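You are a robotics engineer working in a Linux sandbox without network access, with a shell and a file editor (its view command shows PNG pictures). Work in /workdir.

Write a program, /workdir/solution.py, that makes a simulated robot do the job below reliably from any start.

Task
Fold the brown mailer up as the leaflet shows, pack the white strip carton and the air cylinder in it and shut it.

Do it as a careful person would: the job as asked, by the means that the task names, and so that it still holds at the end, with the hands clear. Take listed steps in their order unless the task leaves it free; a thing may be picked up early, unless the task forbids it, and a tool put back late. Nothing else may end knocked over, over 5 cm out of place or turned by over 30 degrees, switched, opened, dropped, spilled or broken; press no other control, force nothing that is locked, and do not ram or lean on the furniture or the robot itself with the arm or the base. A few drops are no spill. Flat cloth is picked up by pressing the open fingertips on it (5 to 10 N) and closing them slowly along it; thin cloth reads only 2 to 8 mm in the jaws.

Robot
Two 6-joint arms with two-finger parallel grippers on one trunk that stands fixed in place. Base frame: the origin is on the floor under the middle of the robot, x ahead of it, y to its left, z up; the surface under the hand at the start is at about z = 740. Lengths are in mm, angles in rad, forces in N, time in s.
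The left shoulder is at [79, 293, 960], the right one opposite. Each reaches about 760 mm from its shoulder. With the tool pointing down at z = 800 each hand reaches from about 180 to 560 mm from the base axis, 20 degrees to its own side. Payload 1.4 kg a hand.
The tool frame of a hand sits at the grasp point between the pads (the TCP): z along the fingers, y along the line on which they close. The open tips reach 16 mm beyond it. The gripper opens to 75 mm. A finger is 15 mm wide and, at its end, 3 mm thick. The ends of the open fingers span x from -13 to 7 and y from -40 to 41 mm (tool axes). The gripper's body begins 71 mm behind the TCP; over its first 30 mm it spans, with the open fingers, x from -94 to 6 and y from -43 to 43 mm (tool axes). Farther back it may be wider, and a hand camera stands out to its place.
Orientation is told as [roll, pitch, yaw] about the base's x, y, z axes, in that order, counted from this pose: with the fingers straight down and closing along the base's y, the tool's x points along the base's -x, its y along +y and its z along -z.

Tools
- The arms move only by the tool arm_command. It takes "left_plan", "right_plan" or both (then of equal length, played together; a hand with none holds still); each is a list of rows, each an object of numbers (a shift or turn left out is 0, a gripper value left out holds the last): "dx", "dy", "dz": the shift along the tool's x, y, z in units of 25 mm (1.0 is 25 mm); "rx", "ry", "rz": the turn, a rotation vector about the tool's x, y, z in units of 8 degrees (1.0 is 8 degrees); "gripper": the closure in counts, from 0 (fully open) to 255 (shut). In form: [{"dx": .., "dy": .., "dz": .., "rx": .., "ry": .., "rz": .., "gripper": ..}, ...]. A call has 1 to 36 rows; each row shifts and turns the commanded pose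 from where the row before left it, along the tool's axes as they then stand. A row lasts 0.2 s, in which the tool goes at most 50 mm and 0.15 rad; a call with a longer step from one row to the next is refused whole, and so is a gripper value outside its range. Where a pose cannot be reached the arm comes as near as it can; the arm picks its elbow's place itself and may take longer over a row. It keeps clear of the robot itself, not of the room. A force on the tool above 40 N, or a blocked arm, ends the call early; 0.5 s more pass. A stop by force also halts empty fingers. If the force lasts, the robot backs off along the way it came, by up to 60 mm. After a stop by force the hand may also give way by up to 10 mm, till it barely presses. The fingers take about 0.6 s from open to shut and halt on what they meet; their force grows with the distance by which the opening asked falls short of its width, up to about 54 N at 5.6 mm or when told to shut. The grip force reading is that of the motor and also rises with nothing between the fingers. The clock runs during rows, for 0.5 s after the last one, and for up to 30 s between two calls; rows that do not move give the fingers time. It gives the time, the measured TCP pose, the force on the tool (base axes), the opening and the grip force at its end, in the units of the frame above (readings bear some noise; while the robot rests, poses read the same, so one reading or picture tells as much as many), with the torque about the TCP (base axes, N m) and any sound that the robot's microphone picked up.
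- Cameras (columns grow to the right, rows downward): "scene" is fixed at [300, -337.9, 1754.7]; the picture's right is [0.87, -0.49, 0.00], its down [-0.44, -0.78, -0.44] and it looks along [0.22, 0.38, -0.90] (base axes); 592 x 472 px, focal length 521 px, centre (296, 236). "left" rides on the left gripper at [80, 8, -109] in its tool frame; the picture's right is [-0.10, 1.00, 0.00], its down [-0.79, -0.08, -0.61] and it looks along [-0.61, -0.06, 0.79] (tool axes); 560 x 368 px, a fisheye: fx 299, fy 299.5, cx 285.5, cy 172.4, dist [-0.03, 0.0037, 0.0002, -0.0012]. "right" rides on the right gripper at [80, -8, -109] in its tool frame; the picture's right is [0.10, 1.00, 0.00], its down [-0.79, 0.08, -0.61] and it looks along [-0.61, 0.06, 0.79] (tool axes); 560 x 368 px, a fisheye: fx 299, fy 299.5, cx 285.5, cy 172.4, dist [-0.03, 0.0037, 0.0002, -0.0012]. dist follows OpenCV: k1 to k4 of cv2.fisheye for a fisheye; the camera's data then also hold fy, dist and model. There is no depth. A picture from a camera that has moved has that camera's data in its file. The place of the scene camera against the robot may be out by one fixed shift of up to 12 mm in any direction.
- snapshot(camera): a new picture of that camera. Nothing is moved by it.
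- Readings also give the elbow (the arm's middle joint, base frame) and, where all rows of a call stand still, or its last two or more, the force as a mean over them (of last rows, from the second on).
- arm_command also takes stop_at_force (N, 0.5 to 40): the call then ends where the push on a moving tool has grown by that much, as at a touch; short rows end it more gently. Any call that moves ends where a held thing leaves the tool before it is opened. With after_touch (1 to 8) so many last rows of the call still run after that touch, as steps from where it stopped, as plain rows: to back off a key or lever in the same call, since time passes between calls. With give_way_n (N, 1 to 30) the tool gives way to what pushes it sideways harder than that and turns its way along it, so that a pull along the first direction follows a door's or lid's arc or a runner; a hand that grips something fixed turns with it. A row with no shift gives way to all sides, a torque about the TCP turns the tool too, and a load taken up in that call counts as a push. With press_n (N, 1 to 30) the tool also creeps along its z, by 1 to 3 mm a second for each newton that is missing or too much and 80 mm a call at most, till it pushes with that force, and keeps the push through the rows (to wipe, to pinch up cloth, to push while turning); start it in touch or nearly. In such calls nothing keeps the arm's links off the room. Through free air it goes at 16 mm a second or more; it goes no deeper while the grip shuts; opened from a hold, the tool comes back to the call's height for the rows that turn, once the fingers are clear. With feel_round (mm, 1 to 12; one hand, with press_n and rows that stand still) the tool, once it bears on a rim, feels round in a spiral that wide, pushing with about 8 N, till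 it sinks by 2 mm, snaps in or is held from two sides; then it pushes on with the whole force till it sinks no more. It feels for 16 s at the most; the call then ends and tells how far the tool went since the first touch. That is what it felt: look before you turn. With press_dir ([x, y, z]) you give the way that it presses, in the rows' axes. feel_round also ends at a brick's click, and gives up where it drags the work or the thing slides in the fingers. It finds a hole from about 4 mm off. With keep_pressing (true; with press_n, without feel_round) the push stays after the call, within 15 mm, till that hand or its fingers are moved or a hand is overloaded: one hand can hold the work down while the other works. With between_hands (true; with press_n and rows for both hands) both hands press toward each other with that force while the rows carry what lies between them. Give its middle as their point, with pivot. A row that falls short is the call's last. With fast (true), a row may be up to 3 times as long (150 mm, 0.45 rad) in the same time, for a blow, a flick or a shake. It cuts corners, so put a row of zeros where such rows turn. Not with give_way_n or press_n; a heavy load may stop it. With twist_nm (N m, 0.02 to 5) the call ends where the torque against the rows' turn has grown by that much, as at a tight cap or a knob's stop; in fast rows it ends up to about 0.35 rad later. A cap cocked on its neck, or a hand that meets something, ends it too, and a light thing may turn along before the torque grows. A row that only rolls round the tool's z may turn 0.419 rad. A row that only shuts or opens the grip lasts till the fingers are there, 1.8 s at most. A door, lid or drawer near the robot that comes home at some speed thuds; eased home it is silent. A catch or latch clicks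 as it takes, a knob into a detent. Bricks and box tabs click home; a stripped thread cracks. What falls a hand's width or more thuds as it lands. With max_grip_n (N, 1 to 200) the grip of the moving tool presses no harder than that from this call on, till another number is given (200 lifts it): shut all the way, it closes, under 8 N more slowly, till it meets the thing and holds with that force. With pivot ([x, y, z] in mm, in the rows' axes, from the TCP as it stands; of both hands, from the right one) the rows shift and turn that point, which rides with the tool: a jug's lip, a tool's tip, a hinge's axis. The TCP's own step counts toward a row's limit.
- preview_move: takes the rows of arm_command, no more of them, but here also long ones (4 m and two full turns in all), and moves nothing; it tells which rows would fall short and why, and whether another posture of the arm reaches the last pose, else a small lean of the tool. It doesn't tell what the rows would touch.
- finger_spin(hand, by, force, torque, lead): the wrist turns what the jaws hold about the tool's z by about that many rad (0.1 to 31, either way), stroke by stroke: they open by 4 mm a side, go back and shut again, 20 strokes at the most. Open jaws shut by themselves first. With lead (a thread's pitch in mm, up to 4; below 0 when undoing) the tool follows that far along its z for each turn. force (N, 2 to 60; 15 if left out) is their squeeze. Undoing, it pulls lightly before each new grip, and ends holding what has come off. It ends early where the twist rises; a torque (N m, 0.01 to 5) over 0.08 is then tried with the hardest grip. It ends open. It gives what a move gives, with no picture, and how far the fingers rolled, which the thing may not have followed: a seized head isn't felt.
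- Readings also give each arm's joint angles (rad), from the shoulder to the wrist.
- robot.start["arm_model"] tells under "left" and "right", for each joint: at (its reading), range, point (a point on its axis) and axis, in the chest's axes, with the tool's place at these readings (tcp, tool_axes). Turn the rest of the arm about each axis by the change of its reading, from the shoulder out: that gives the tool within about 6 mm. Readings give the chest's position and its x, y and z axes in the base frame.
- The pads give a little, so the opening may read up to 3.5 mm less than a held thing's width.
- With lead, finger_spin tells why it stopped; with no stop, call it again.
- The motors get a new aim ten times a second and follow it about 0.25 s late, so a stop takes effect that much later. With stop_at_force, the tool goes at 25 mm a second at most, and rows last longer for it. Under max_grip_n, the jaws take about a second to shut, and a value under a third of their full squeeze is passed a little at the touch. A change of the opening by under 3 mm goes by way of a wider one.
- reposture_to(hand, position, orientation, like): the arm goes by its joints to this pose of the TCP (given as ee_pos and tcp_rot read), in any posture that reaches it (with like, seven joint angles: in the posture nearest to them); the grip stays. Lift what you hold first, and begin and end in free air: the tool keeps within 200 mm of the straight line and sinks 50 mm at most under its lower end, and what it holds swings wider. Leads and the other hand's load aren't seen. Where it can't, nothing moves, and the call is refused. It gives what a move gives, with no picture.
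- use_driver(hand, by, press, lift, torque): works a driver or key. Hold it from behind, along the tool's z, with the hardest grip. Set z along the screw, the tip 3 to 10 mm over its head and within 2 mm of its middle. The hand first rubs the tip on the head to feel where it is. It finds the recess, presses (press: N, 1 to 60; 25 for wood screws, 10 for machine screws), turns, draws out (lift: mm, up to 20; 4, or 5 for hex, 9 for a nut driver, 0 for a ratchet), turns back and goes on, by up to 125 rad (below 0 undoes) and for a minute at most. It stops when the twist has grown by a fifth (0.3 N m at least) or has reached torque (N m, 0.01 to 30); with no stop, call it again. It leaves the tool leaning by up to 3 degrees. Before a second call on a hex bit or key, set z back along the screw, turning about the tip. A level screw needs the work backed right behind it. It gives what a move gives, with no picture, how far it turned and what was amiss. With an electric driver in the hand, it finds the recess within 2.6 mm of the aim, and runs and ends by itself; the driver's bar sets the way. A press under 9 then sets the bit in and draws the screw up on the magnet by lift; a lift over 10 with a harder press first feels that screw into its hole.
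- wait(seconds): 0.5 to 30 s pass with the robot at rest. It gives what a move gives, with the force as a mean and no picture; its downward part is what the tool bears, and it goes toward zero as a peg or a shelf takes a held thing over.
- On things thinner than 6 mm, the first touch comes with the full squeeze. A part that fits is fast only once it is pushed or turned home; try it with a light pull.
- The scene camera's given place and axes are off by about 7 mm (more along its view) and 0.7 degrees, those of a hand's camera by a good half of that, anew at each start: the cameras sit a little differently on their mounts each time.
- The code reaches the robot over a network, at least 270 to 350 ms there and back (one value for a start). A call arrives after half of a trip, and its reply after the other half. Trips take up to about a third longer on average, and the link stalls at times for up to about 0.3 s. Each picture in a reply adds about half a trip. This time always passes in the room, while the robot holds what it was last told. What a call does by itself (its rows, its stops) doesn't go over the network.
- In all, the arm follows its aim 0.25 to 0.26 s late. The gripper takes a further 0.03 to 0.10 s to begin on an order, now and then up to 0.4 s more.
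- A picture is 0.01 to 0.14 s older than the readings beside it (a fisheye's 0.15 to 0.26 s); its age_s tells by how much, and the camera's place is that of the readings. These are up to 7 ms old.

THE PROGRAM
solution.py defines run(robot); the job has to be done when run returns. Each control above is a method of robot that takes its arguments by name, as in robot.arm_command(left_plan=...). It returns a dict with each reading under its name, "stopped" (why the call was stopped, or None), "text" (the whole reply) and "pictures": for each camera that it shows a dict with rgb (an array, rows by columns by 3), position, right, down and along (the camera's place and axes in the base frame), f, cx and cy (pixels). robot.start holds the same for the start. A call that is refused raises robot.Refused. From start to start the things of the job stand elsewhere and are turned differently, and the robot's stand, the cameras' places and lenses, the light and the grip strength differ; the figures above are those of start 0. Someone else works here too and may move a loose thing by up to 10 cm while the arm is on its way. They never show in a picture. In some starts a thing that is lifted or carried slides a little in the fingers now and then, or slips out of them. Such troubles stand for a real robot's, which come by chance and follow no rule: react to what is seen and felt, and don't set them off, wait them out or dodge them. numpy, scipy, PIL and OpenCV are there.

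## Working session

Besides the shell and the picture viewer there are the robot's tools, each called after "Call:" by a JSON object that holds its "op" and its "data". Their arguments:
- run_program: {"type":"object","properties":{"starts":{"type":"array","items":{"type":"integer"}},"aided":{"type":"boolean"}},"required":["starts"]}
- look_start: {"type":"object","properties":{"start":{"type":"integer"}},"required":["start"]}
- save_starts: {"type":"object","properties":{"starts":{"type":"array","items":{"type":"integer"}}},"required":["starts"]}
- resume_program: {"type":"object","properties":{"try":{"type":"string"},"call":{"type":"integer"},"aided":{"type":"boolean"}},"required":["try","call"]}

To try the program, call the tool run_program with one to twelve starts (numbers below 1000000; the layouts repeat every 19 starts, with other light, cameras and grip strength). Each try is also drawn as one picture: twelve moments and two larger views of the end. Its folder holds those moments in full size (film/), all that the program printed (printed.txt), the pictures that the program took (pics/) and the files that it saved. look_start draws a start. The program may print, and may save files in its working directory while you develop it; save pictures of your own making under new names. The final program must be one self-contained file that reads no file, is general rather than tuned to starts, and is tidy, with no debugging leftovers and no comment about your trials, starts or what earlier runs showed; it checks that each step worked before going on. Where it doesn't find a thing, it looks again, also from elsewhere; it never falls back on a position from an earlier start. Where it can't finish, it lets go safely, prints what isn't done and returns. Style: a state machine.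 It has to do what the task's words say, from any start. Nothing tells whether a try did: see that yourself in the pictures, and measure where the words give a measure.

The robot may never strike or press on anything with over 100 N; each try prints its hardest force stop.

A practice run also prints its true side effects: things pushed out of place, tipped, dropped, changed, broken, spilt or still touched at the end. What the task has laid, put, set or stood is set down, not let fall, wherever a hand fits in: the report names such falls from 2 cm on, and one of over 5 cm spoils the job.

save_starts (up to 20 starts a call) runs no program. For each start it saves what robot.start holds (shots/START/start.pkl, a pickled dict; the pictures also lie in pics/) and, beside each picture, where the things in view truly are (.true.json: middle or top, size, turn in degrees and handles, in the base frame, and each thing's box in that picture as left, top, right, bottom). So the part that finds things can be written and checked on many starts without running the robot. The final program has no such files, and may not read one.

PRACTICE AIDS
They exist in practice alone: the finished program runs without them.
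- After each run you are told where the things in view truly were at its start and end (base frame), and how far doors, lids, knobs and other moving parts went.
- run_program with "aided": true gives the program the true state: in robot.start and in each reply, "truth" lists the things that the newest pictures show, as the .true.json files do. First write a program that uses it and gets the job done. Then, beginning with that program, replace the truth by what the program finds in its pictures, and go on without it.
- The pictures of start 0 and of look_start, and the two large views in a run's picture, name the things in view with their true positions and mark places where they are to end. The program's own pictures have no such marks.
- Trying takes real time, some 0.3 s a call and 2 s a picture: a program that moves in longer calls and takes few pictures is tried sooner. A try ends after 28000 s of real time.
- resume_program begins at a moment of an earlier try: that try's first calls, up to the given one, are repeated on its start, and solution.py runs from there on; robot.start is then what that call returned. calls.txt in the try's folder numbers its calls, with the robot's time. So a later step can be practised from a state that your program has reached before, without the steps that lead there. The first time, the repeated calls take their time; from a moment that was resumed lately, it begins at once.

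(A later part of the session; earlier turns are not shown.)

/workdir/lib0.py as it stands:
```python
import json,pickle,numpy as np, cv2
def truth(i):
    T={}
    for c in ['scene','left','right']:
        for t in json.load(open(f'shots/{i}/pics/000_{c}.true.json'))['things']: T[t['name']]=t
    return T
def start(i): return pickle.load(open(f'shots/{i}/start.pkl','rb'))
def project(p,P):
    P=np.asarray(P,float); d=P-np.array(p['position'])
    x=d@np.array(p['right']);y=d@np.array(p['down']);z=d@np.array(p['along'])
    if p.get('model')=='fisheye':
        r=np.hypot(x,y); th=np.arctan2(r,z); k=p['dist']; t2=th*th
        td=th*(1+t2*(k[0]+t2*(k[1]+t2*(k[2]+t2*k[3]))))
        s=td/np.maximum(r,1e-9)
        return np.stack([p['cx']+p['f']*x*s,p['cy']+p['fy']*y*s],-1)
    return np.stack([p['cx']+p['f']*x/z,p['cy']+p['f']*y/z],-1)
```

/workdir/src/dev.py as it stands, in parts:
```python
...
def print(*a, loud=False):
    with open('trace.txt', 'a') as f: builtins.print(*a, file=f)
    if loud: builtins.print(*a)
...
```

```bash
cd /workdir; cat src/dev.py; cat plan.py; cat p1.py p7.py; cat edit.py; cat tr.sh lt.sh
```

```text
# ---- development harness
import pickle, glob, sys, traceback, builtins, time
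def print(*a, loud=False):
    with open('trace.txt', 'a') as f: builtins.print(*a, file=f)
    if loud: builtins.print(*a)
SHORT = {'front wall':'front','back wall':'back','left outer wall':'left outer','left wall top':'left top','left inner wall':'left inner','right outer wall':'right outer','right wall top':'right top','right inner wall':'right inner','left lid wing':'left wing','right lid wing':'right wing','tuck flap':'flap','lid flap':'flap'}
ABBR = {'front':'F','back':'B','left front ear':'LFe','right front ear':'RFe','left back ear':'LBe','right back ear':'RBe','left outer':'Lo','left top':'Lt','left inner':'Li','right outer':'Ro','right top':'Rt','right inner':'Ri','left wing':'Lw','right wing':'Rw'}
def true_state(r):
    """(pose or None, angles, tilt)"""
    A = {}; M = None; tilt = None; src = []; dst = []
    for t in r.get('truth', []):
        n = t['name'][13:]; n = SHORT.get(n, n)
        if 'now' in t and t['name'].startswith('brown'):
            A[n] = t['now']
            p = {'front': (-59, 0), 'back': (59, 0), 'left outer': (0, 103.4), 'right outer': (0, -103.4)}.get(n)
            if p: src.append(p); dst.append(t['pivot'][:2])
        if t['name'] == 'brown mailer':
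            M = pose((t['centre'][0], t['centre'][1], 740), rz(t['yaw'] + 90)); tilt = (t['tilt'], t['centre'][2] - 741); src.append((0, 0)); dst.append(t['centre'][:2])
    if M is not None and len(src) >= 4:
        s, d = np.array(src, float) @ [1, 1j], np.array(dst, float) @ [1, 1j]
        w = ((d - d.mean()) * np.conj(s - s.mean())).sum(); w /= abs(w); c = d.mean() - w * s.mean()
        M = on_table(c.real, c.imag, np.degrees(np.angle(w)))
    return M, A, tilt
def state_text(M, A, tilt=None):
    o = [] if M is None else ['M(%.0f,%.0f,%.1f%s)' % (M[0, 3], M[1, 3], yaw_of(M), ' t%g z%g' % tilt if tilt and any(tilt) else '')]
    return ' '.join(o + ['%s=%.0f' % (ABBR.get(n, n), a) for n, a in sorted(A.items()) if abs(a) >= .5])
class Spy:
    def __init__(s, robot, n=0):
        s.robot, s.start, s.n, s.log, s.job, s.last = robot, robot.start, n, [('start', robot.start, None)], None, ''
        s.Refused = robot.Refused
    G = None
    def truth(s): return s.log[-1][1]
    def gauge(s, job):
        M = true_state(s.start)[0]
        for l in s.log:
            if l[0].startswith('snap') and 'scene' in l[1]['pictures']: M = true_state(l[1])[0]; break
        if M is None: return
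        s.G = job.box @ inv(M); print('gauge', (job.box - M)[:2, 3].round(1), 'yaw %.1f' % yaw_of(s.G))
        for h in HANDS: print(h, ((job.arms.model[h].error - ERROR_MEAN) / ERROR_SIGMA).round(1).tolist())
    def compare(s, job, angles, sd, share):
        M, A, _ = true_state(s.truth()); o = ['   see %.2f' % share, state_text(job.box, {})]
        if M is not None and s.G is not None:
            D = inv(s.G @ M) @ job.box; o.append('err(%.1f,%.1f,%.1f)' % (*D[:2, 3], yaw_of(D)))
        o.append('sd(%.1f,%.1f,%.1f)' % (sd['x'], sd['y'], sd['yaw']))
        print(*o, *['%s=%.0f~%.0f/%s' % (ABBR.get(n, n), a, sd[n], '%.0f' % A[n] if n in A else '?') for n, a in angles.items() if abs(a) > 3 or abs(A.get(n, 0)) > 3])
    def compare_item(s, name, value, place):
        o = ['   item', name, '%.2f' % value, '(%.0f,%.0f,%.0f)' % (*place[:2, 3], yaw_of(place))]
        for t in s.truth().get('truth', []):
            if t['name'] == {'carton': 'white strip carton', 'cylinder': 'air cylinder'}[name] and s.G is not None:
                D = inv(s.G @ on_table(*t['centre'][:2], t['yaw'])) @ place; o.append('err(%.1f,%.1f,%.1f)' % (*D[:2, 3], wrap(yaw_of(D), 180)))
        print(*o)
    def __getattr__(s, name):
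        def call(**k):
            s.n += 1
            r = getattr(s.robot, name)(**k); j = s.job
            f = sys._getframe(1)
            while f.f_back and f.f_code.co_name in ('go', 'move', 'travel', 'look', 'wait', 'firmly', 'recover', 'press', 'fit', '<dictcomp>', '<listcomp>'): f = f.f_back
            tag = '%s:%d' % (f.f_code.co_name[:9], f.f_lineno - f.f_code.co_firstlineno)
            s.log.append((('snap ' if name == 'snapshot' else 'go ') + '%d %s' % (s.n, tag), {**j.arms.reading, **{a: v for a, v in r.items() if a != 'text'}}, dict(G=s.G, scene=j.eyes.scene, box=j.box.copy(), angles=dict(j.angles), asked=dict(j.arms.asked), err={h: j.arms.model[h].error.copy() for h in HANDS})))
            v = lambda x, d=0: '(' + ','.join('%.*f' % (d, a) for a in x) + ')'
            o = []
            for h in HANDS:
                if h + '_plan' in k:
                    w = j.arms.way[h]; T = j.arms.model[h].tool(np.array(r[h + '_joint angles'])[JOINTS]); B = inv(j.box)
                    o.append(h[0] + v(apply(B, w.P)) + 'd' + v(apply(B @ T, w.at) - apply(B, w.P)) + 'F' + v(B[:3, :3] @ r[h + '_force']) + 'w%.0f' % r[h + '_width'] + ('g%.0f' % r[h + '_grasp_force'] if w.width and r[h + '_grasp_force'] > 4 else ''))
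            if name == 'reposture_to': o.append(k['hand'] + v(np.array(r[k['hand'] + '_ee_pos']) - k['position'], 1) + ' t=%.1f' % r['time_s'])
            if name == 'snapshot': o.append('#%d %s' % (sum(l[0].startswith('snap') for l in s.log) - 1, k['camera']))
            st = true_state(r); st = (state_text(st[0], {}, st[2]), state_text(None, st[1])); parts = [st[0]] * bool(st[0]) + st[1].split()
            new = [p for p in parts if p not in s.last]; s.last = parts if parts else s.last
            extra = ['%s: %s' % (a, str(b)[:110]) for a, b in r.items() if ('out of reach' in a or 'sound' in a or 'hear' in a or a != 'text' and isinstance(b, str) and 'click' in b or a == 'stopped') and b]
            extra += [l[:120] for l in r.get('text', '').split('\n') if re.search('click|sound|heard|thud', l)]
            print(s.n, tag, *o, *new, *extra)
            return r
        return call
def run(robot):
    import __main__
    n = 0
    if RESUME:
        d, n = '/workdir/runs/' + RESUME[0], RESUME[1]
        saved = pickle.load(open(d + '/ck_%d.pkl' % n, 'rb'))
    spy = Spy(robot, n)
    if RESUME:
        spy.start = saved['start']; spy.G = saved['G']; job = Job(spy); spy.job = job
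        job.arms.way = {h: Way(**w) for h, w in saved['way'].items()}; job.arms.q = saved['q']; job.arms.asked = saved['asked']; job.arms.reading = {**saved['reading'], **robot.start}
        for h in HANDS: job.arms.model[h].error = saved['err'][h]
        job.__dict__.update(saved['job']); state = FIRST or saved['state']
        if 'eyes' in saved: job.eyes.__dict__.update(saved['eyes'])
    else:
        job = Job(spy); spy.job = job; state = FIRST or 'survey'
    seen = []; fails = 0
    first = {k: v for k, v in spy.start.items() if k != 'text'}
    def mark(state):
        a = job.arms
        ck = dict(G=spy.G, state=state, start=first, way={h: w.__dict__ for h, w in a.way.items()}, q=a.q, asked=a.asked, reading=a.reading, err={h: a.model[h].error for h in HANDS}, job={k: v for k, v in job.__dict__.items() if k not in ('arms', 'eyes')})
        if hasattr(job, 'eyes'): ck['eyes'] = {k: v for k, v in job.eyes.__dict__.items() if k != 'arms'}
        pickle.dump(ck, open('ck_%d.pkl' % spy.n, 'wb'))
        print('==', spy.n, state, 't=%.0f' % a.reading['time_s'], time.strftime('%H:%M:%S'))
    try:
        if RESUME: job.see()
        while state:
            mark(state)
            seen.append(state)
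            if state == LAST or seen.count(state) > (9 if state == 'turn_blank' else 3 if state.startswith('roll') else 4): break
            try:
                state = getattr(job, state.split()[0])(*state.split()[1:])
            except (Trouble, robot.Refused):
                e = sys.exc_info(); print('TROUBLE', spy.n, state, str(e[1])[:120], [(f.name, f.lineno) for f in traceback.extract_tb(e[2])][1:4], loud=True)
                fails += 1
                if fails > 4 or state in ('tuck',): break
                job.let_go()
                if state != 'survey': job.see(shift=20, turn=8)
        print('END', state, 't=%.0f' % job.arms.reading['time_s'], spy.last, loud=True)
    except Exception:
        e = sys.exc_info(); print('ERROR', repr(e[1]), [(f.name, f.lineno) for f in traceback.extract_tb(e[2])], loud=True)
    finally:
        pickle.dump(spy.log, open('log.pkl', 'wb'))
"""Offline geometry: hand, arm, body and box shapes, clearances and drawings."""
import glob, re, sys, pickle
from lib0 import truth, start
SRC = ''.join(open(f).read() for f in sorted(glob.glob('/workdir/src/[a-y]_*.py')))
exec(compile(re.sub(r'#@ (.*)', r'self.arms.hint(\1)', SRC), 'src', 'exec'))
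from scipy.spatial import ConvexHull
np.set_printoptions(linewidth=200, suppress=True, precision=1)
def boxpts(x, y, z): return [(a, b, c) for a in x for b in y for c in z]
def cyl(a, b, r, n=10):
    a, b = np.array(a, float), np.array(b, float); d = unit(b - a); u = unit(np.cross(d, [.3, .5, .8])); v = np.cross(d, u)
    return [p + r * (math.cos(t) * u + math.sin(t) * v) for p in (a, b) for t in np.arange(n) * 2 * math.pi / n]
class Hull:
    def __init__(s, pts, name, step=6):
        s.name = name; s.V = np.array(pts, float); H = ConvexHull(s.V); s.eq = np.unique(H.equations.round(6), axis=0); s.tri = H.simplices; s.n = H.equations[:, :3]
        E = {tuple(sorted((t[i], t[(i + 1) % 3]))) for t in H.simplices for i in range(3)}
        s.S = np.vstack([np.linspace(s.V[a], s.V[b], 2 + int(np.linalg.norm(s.V[a] - s.V[b]) / step)) for a, b in E])
        s.c = s.V.mean(0); s.r = np.linalg.norm(s.V - s.c, axis=1).max()
    def sd(s, P): return (P @ s.eq[:, :3].T + s.eq[:, 3]).max(1)
def dist(A, TA, B, TB, far=40):
    X = inv(TA) @ TB
    if np.linalg.norm(apply(X, B.c) - A.c) - A.r - B.r > far: return far
    return min(A.sd(apply(X, B.S)).min(), B.sd(apply(inv(X), A.S)).min(), far)
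def sect(z, x0, t): return boxpts((x0, 6.5), (0, t), (z,))
F1 = sect(16, -8, 3) + sect(-4, -31, 7) + sect(-16, -46, 10.5)
F2 = sect(-16, -46, 10.5) + sect(-45, -84, 24) + sect(-56, -92, 26)
flip = lambda P: [(x, -y, z) for x, y, z in P]
FING = {1: [Hull(F1, 'tip+', 3), Hull(F2, 'finger+')], -1: [Hull(flip(F1), 'tip-', 3), Hull(flip(F2), 'finger-')]}
def handparts(s):
    return [Hull(boxpts((-94, 6), (-44, 44), (-82, -56)), 'body'), Hull(cyl((-45, 0, -82), (-45, 0, -190), 30), 'motor', 10),
            Hull(cyl((-15, 0, -120), (75, 8 * s, -120), 6), 'stalk'), Hull(boxpts((70, 96), (8 * s - 11, 8 * s + 11), (-130, -104)), 'cam')]
HAND = {'left': handparts(1), 'right': handparts(-1)}
S12 = start(12)
MODEL = {h: Model(S12, h) for h in HANDS}
for h in HANDS: MODEL[h].error = np.zeros(24)
def link_poses(ch, q):
    R, t = np.eye(3), np.zeros(3); out = []
    for p, a, d in zip(ch.points, ch.axes, q - ch.q0):
        S = rot(a * d); t = t + R @ (p - S @ p); R = R @ S; out.append(pose(t, R))
    return out
def armparts(ch):
    p, a = ch.points, ch.axes; up = a[5]; c = p[5] + up * ((p[4] - p[5]) @ up); out = unit(p[4] - c)
    return [(1, Hull(cyl(p[1], p[2], 36), 'upper', 20)), (2, Hull(cyl(p[2] + [0, 0, 55], p[3], 32), 'fore', 20)),
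            (3, Hull(cyl(p[3] - 36 * a[3], p[3] + 36 * a[3], 32), 'wrist', 12)), (3, Hull(cyl(p[4], p[4] + 56 * out, 30), 'yawmotor', 12)), (2, Hull(cyl(p[2] - 50 * a[2], p[2] + 50 * a[2], 45), 'elbow', 20))]
ARM = {h: armparts(MODEL[h].chain) for h in HANDS}
BODY = [Hull(boxpts((-40, 158), (-400, 400), (838, 868)), 'bar', 15)]
def parts(h, q, w):
    ch = MODEL[h].chain; T = ch.fk(q); L = link_poses(ch, q)
    return [(f, T @ pose((0, s * w / 2, 0))) for s in (1, -1) for f in FING[s]] + [(p, T) for p in HAND[h]] + [(p, L[j]) for j, p in ARM[h]]
PH = {n: Hull([(x, y, z) for x, y in v[3] for z in (0, CARD)], n, 5) for n, v in PANELS.items()}
def boxparts(M, ang): return [(PH[n], M @ T) for n, T in panel_poses(ang).items()]
def nearest(A, B, skip=lambda a, b: False):
    return min([(round(float(dist(a, Ta, b, Tb)), 1), a.name, b.name) for a, Ta in A for b, Tb in B if not skip(a.name, b.name)], default=(99, '', ''))
def lowest(A, skip=('tip+', 'tip-')): return min((round(float(apply(T, a.V)[:, 2].min() - 740), 1), a.name) for a, T in A if a.name not in skip)
def draw(items, eye, target, size=(640, 480), f=900, im=None, proj=None):
    if proj is None:
        eye = np.array(eye, float); z = unit(np.array(target) - eye); x = unit(np.cross(z, [0, 0, 1]) if abs(z[2]) < .999 else [0, -1, 0]); C = inv(pose(eye, np.array([x, np.cross(z, x), z]).T))
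        pic = dict(f=f, cx=size[0] / 2, cy=size[1] / 2)
    else: C, pic = proj
    col = np.full((size[1], size[0], 3), 235, np.uint8); zb = np.full((size[1], size[0]), 1e9)
    for (H, T), c in items:
        V = apply(C @ T, H.V)
        if V[:, 2].min() < 20: continue
        uv = lens(pic, V)
        for t, n in zip(H.tri, H.n):
            n = (C @ T)[:3, :3] @ n
            if n @ V[t[0]] > 0: continue
            x0, y0 = np.maximum(uv[t].min(0).astype(int), 0); x1, y1 = np.minimum(uv[t].max(0).astype(int) + 2, size)
            if x1 <= x0 or y1 <= y0: continue
            m = np.zeros((y1 - y0, x1 - x0), np.uint8); cv2.fillConvexPoly(m, ((uv[t] - [x0, y0]) * 16).astype(np.int32), 1, 8, 4)
            ys, xs = np.nonzero(m); ys += y0; xs += x0
            if not len(ys): continue
            d = np.clip((n @ V[t[0]]) / (n[0] * (xs - pic['cx']) / pic['f'] + n[1] * (ys - pic['cy']) / pic['f'] + n[2] - 1e-9), V[t, 2].min(), V[t, 2].max())
            k = d < zb[ys, xs]; zb[ys[k], xs[k]] = d[k]; col[ys[k], xs[k]] = np.array(c) * (.55 + .45 * abs(n @ unit([.4, -.5, -.8])))
    return col


OBS = [(Hull(p, n, 15), np.eye(4)) for n, p in dict(tray=boxpts((150, 470), (-520, -340), (740, 778)), gauges=boxpts((370, 545), (-600, -397), (740, 825)),
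    board=[(x, y, z) for x in (135, 555) for y, z in ((600, 740), (610, 740), (478, 1005), (486, 1005))],
    leaflet=[(x, y, z) for y in (-215, 205) for x, z in ((578, 740), (780, 740), (700, 1005))], leaflet2=[(x, y, z) for y in (-260, 260) for x, z in ((615, 740), (780, 740), (735, 1005))]).items()]
class Fake:
    """Ideal robot for dry runs."""
    Refused = Exception
    def __init__(s, i=12):
        s.start = dict(start(i)); s.r = dict(s.start); s.r['stopped'] = None
    def arm_command(s, **k): return s.r
    def wait(s, seconds): s.r['time_s'] += seconds + .4; return s.r
    def snapshot(s, camera): return s.r
def report(A, B, worst, extra=()):
    res = {'hands': nearest(A['left'], A['right'])}
    for h in HANDS:
        res[h[0] + '-bar'] = nearest([x for x in A[h] if x[0].name != 'upper'], [(BODY[0], np.eye(4))]); res[h[0] + '-tab'] = lowest(A[h])
        res[h[0] + '-box'] = nearest([x for x in A[h] if not x[0].name.startswith('tip')], B)
        res[h[0] + '-tip'] = nearest([x for x in A[h] if x[0].name.startswith('tip')], [b for b in B if b[0].name != 'base'])
        if extra: res[h[0] + '-obs'] = nearest(A[h], extra)
    for key, v in res.items():
        if key not in worst or v < worst[key]: worst[key] = v
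LIM = {'hands': 25, 'bar': 25, 'tab': 7, 'box': 6, 'obs': 20, 'tip': -5, 'cmd': 12}
def worst_text(worst): return ['%s=%.0f(%s)' % (k, v[0], '/'.join(v[1:])) for k, v in worst.items() if v[0] < LIM[k.split('-')[-1]]]
def scene_items(Q, W, M, ang):
    return [(x, (205, 160, 105)) for x in boxparts(M, ang)] + [(x, (110, 130, 220)) for x in parts('left', Q['left'], W['left'])] + [(x, (110, 200, 130)) for x in parts('right', Q['right'], W['right'])]
class Check(Arms):
    def setup(s, job):
        s.job = job
        for h in HANDS: s.model[h].error = np.zeros(24); s.sync(h)
        s.ang = {}; s.next = None; s.w = {h: 75. for h in HANDS}; s.frames = []; s.boxM = None; s.nextM = None; s.quiet = False; s.obs = OBS; s.miss = {}
    def hint(s, M=None, later=None, **a):
        if later is not None: s.later = later
        if later is not None and M is None: return
        s.next = {**(s.next or s.ang), **{k.replace('_', ' '): v for k, v in a.items()}}; s.nextM = M
    def tool(s, h): return s.way[h].T if h in s.way else Arms.tool(s, h)
    def anchor(s): pass
    def width(s, h): return getattr(s, 'fake_width', {}).get(h) or max(s.w[h], 3)
    def missed(s, h, miss):
        if miss[0] > 1.5 or miss[1] > .02: s.miss[h] = max(s.miss.get(h, (0, 0)), (round(miss[0]), round(math.degrees(miss[1]))))
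    def go(s, paths, step=35, turn=0.12, rest=0, **o):
        f = sys._getframe(1)
        while f.f_code.co_name in ('move', 'travel', 'firmly', 'press'): f = f.f_back
        tag = '%s:%d' % (f.f_code.co_name[:9], f.f_lineno - f.f_code.co_firstlineno)
        s.miss = {}; P = s.rows(paths, step, turn)
        n = max(len(p) for p in P.values()); a0 = s.ang; a1 = s.next or a0; s.next = None
        M0 = s.job.box; M1 = s.nextM if s.nextM is not None else M0; s.nextM = None
        worst = {}; qs = {h: [s.q[h]] for h in P}
        for k in range(n):
            for h, p in P.items():
                s.way[h], s.q[h], s.asked[h] = p[k]; qs[h].append(s.q[h])
                if s.way[h].width is not None: s.w[h] = s.way[h].width
            f = (k + 1) / n; ang = {x: a0.get(x, 0) + f * (a1[x] - a0.get(x, 0)) for x in a1}; M = blend(M0, M1, f)
            if s.quiet or (k % 2 and k < n - 1): continue
            report({h: parts(h, s.q[h], s.w[h]) for h in HANDS}, boxparts(M, ang), worst, s.obs)
            C = {h: parts(h, s.model[h].chain.ik(s.asked[h], TIP, s.q[h], -9, 9)[0], s.w[h]) for h in HANDS}
            worst['cmd'] = min(worst.get('cmd', (99,)), nearest(C['left'], C['right']))
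        s.ang = a1; s.robot.r['time_s'] += (n + rest) * .2 + .9
        s.frames.append((tag, dict(s.q), dict(s.w), M1, a1))
        if s.quiet: return
        out = worst_text(worst) + ['MISS %s %s' % x for x in s.miss.items()]
        for h in P:
            c = s.model[h].chain; Q = np.array(qs[h]); m = np.minimum(Q - c.lo, c.hi - Q).min(0)
            if m.min() < .2: out.append('%s-q%d=%.2f' % (h[0], m.argmin() + 1, m.min()))
            if np.abs(np.diff(Q, axis=0)).max() > .3: out.append('%s-jump=%.2f' % (h[0], np.abs(np.diff(Q, axis=0)).max()))
        if out or VERBOSE: print('%2d %5.1f %-12s' % (len(s.frames) - 1, s.robot.r['time_s'], tag), *out)
    def show(s, sel, views=((-500, 0, 500),), cols=4, size=(450, 340), f=620):
        from mont import montage
        ims = []; L = []
        for i in sel:
            tag, Q, W, M, ang = s.frames[i]
            for v in views:
                c = M[:3, 3] + [0, 0, 70]; ims.append(draw(scene_items(Q, W, M, ang), c + v, c, size, f)); L.append('%d %s' % (i, tag))
        montage(ims, cols, w=size[0], h=size[1], labels=L)
VERBOSE = False
def dry(box, i=12, **angles):
    job = Job(Fake(i)); job.arms.__class__ = Check; job.arms.way = {}; job.arms.setup(job); job.box = on_table(*box); job.see = lambda angles=(), *a, **k: job.angles.update(angles); job.check_pinch = lambda h: None; job.look_at = lambda name, *a, **k: job.items[name]
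    job.arms.ang = {k.replace('_', ' '): v for k, v in angles.items()}; job.angles = dict(job.arms.ang)
    for n, t in (('carton', 'white strip carton'), ('cylinder', 'air cylinder')): t = truth(i)[t]; job.items[n] = on_table(*t['centre'][:2], t['yaw'])
    return job
def play(job, state, last=None):
    while state and state != last and hasattr(job, state.split()[0]):
        print('==', state, '%.0f' % job.arms.robot.r['time_s']); state = getattr(job, state.split()[0])(*state.split()[1:])
from plan import *
j=dry((370,15,0),back=88,front=88,lid=5,left_front_ear=90,left_back_ear=90,right_front_ear=90,right_back_ear=90,left_outer=90,left_top=90,left_inner=90,right_outer=90,right_top=90,right_inner=90)
j.arms.quiet=True; j.move({h: j.rise(h) for h in HANDS}); j.arms.quiet=False
j.firmly=lambda h,w,**k: j.move({h:w},**k)
play(j,'wing left')
print([(i,f[0]) for i,f in enumerate(j.arms.frames)])
j.arms.show(eval(sys.argv[1]),views=((-150,-480,130),),cols=4)
from plan import *
j=dry(SIDEWAYS)
j.arms.quiet=True; j.arms.go({h: [Way((330, 270, TABLE + 130), aim(), width=0).sided(h)] for h in HANDS}); j.arms.quiet=False
j.firmly=lambda h,w,**k: j.move({h:w},**k)
def sq(): j.angles.update(back=81,front=81)
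play(j,'crease_back','square'); j.angles.update(back=67); play(j,'square','pack')
print([(i,f[0]) for i,f in enumerate(j.arms.frames) if f[0].startswith(('latch','roll'))])
pickle.dump(j.arms.frames,open('/tmp/fr.pkl','wb'))
import re
class F:
    def __init__(s, path='src/e_job.py'): s.p=path; s.s=open(path).read()
    def find(s,name):
        m=re.search(r'^( *)def %s\(.*?(?=^\1def |^class |^\1@|\Z)'%name,s.s,re.S|re.M); assert m,name; return m
    def rep(s,name,new):
        m=s.find(name); s.s=s.s[:m.start()]+(new.strip('\n')+'\n\n' if new else '')+s.s[m.end():]
    def sub(s,a,b):
        assert a in s.s,a; s.s=s.s.replace(a,b)
    def add(s,new): s.s=s.s.rstrip('\n')+'\n\n'+new.strip('\n')+'\n'
    def save(s): open(s.p,'w').write(s.s.rstrip('\n')+'\n')
#!/bin/bash
# tr.sh DIR FROM [N] [width]
sed -n "/^== .* $2/,\$p" runs/$1*/trace.txt | head -${3:-60} | cut -c1-${4:-200}
#!/bin/bash
# compact view of roll/latch
sed -n "/^== .* roll_side $2/,\$p" runs/$1*/trace.txt | grep -v 'hold:\|#[0-9]* scene$\|stand_asi\|anchor\|let_go' | head -${3:-60} | sed -E 's/stopped: stopped in row ([0-9]+) \((left|right) hand\): the held.*/HELD\1/; s/(left|right) hand out of reach.*/OOR/; s/ [LR][FB]e=[0-9]+(~[0-9]+\/[0-9?]+)?//g; s/heard: (click(, click)?) heard.*/\1/; s/roll_side:/r/; s/latch:/L/' | cut -c1-150
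```

```bash
cd /workdir; grep -h -i 'click' runs/056*/trace.txt | sed -E 's/.*(heard.*)/\1/' | cut -c1-80 | sort | uniq -c; grep -h -i 'heard\|sound' runs/056*/trace.txt | grep -vi click | sed -E 's/.*(heard.*)/\1/' | cut -c1-80 | sort | uniq -c; for d in runs/056*; do echo $d $(grep -c . $d/trace.txt) $(grep '^END\|^ERROR' $d/trace.txt | cut -c1-190); done; python3 - <<'E'
import pickle
from lib0 import start
s=start(0); print(s.keys()); print(s['arm_model']['left']['range'])
E
```

```text
      8 heard: click, click
      1 heard: thud
runs/056_start0 360 END roll_side left t=743 ['M(385,5,2.0)', 'LBe=82', 'LFe=88', 'Li=74', 'Lo=52', 'Lt=38']
runs/056_start1 376 END roll_side left t=755 ['M(373,-7,1.2)', 'B=84', 'F=84', 'LBe=90', 'LFe=90', 'Li=98', 'Lo=90', 'Lt=82', 'lid=7', 'RBe=79']
runs/056_start12 397 END roll_side left t=798 ['M(393,10,-7.6)', 'B=82', 'F=82', 'LBe=81', 'LFe=88', 'Li=74', 'Lo=52', 'Lt=39', 'Lw=1', 'lid=8', 'RBe=77', 'Rt=1']
runs/056_start14 406 END roll_side left t=837 ['M(397,-46,0.0)', 'Li=73', 'Lt=40', 'Lw=1']
runs/056_start15 521 END None t=1087 ['M(375,17,-3.0)', 'flap=68', 'LBe=90', 'LFe=90', 'Li=103', 'Lo=90', 'Lt=76', 'Lw=80']
runs/056_start17 26 END survey t=24 ['M(298,-78,35.0)']
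runs/056_start2 289 END square t=604 ['M(377,15,0.2)', 'B=80', 'F=81', 'LBe=82', 'LFe=88', 'Lw=1', 'lid=6', 'RBe=80', 'RFe=87']
runs/056_start3 397 END roll_side left t=836 ['M(378,-5,0.2)', 'B=84', 'F=84', 'LBe=90', 'LFe=90', 'Li=97', 'Lo=90', 'Lt=83', 'lid=7', 'RBe=79', 'RFe=84']
runs/056_start4 498 END roll_side right t=991 ['M(406,15,8.6)', 'B=87', 'F=84', 'LBe=90', 'LFe=90', 'Li=94', 'Lo=90', 'Lt=85', 'lid=4', 'RBe=85', 'RFe=86', 'Ri=78', 'Rt=36']
runs/056_start5 398 END roll_side left t=819 ['M(394,-18,-7.2)', 'B=80', 'F=82', 'LBe=83', 'LFe=88', 'Li=73', 'Lo=52', 'Lt=33', 'lid=7', 'RBe=80', 'RFe=87', 'Rt=1']
runs/056_start7 450 END roll_side right t=948 ['M(311,-65,0.0)', 'Ri=76']
runs/056_start9 533 END None t=1115 ['M(299,20,-2.0)', 'flap=29', 'LBe=90', 'LFe=90', 'Li=99', 'Lo=90', 'Lt=80', 'Lw=88']
dict_keys(['stopped', 'text', 'time_s', 'left_ee_pos', 'left_tcp_rot', 'left_force', 'left_moment', 'left_width', 'left_grasp_force', 'left_joint angles', 'left_elbow', 'right_ee_pos', 'right_tcp_rot', 'right_force', 'right_moment', 'right_width', 'right_grasp_force', 'right_joint angles', 'right_elbow', 'chest position', 'chest axes', 'pictures', 'arm_model'])
[[-2.58309, 3.01942], [-1.53589, 2.05949], [0.0, 0.0], [0.03491, 3.05433], [-1.53589, 1.53589], [0.03491, 3.10669], [-2.05949, 2.05949]]
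```

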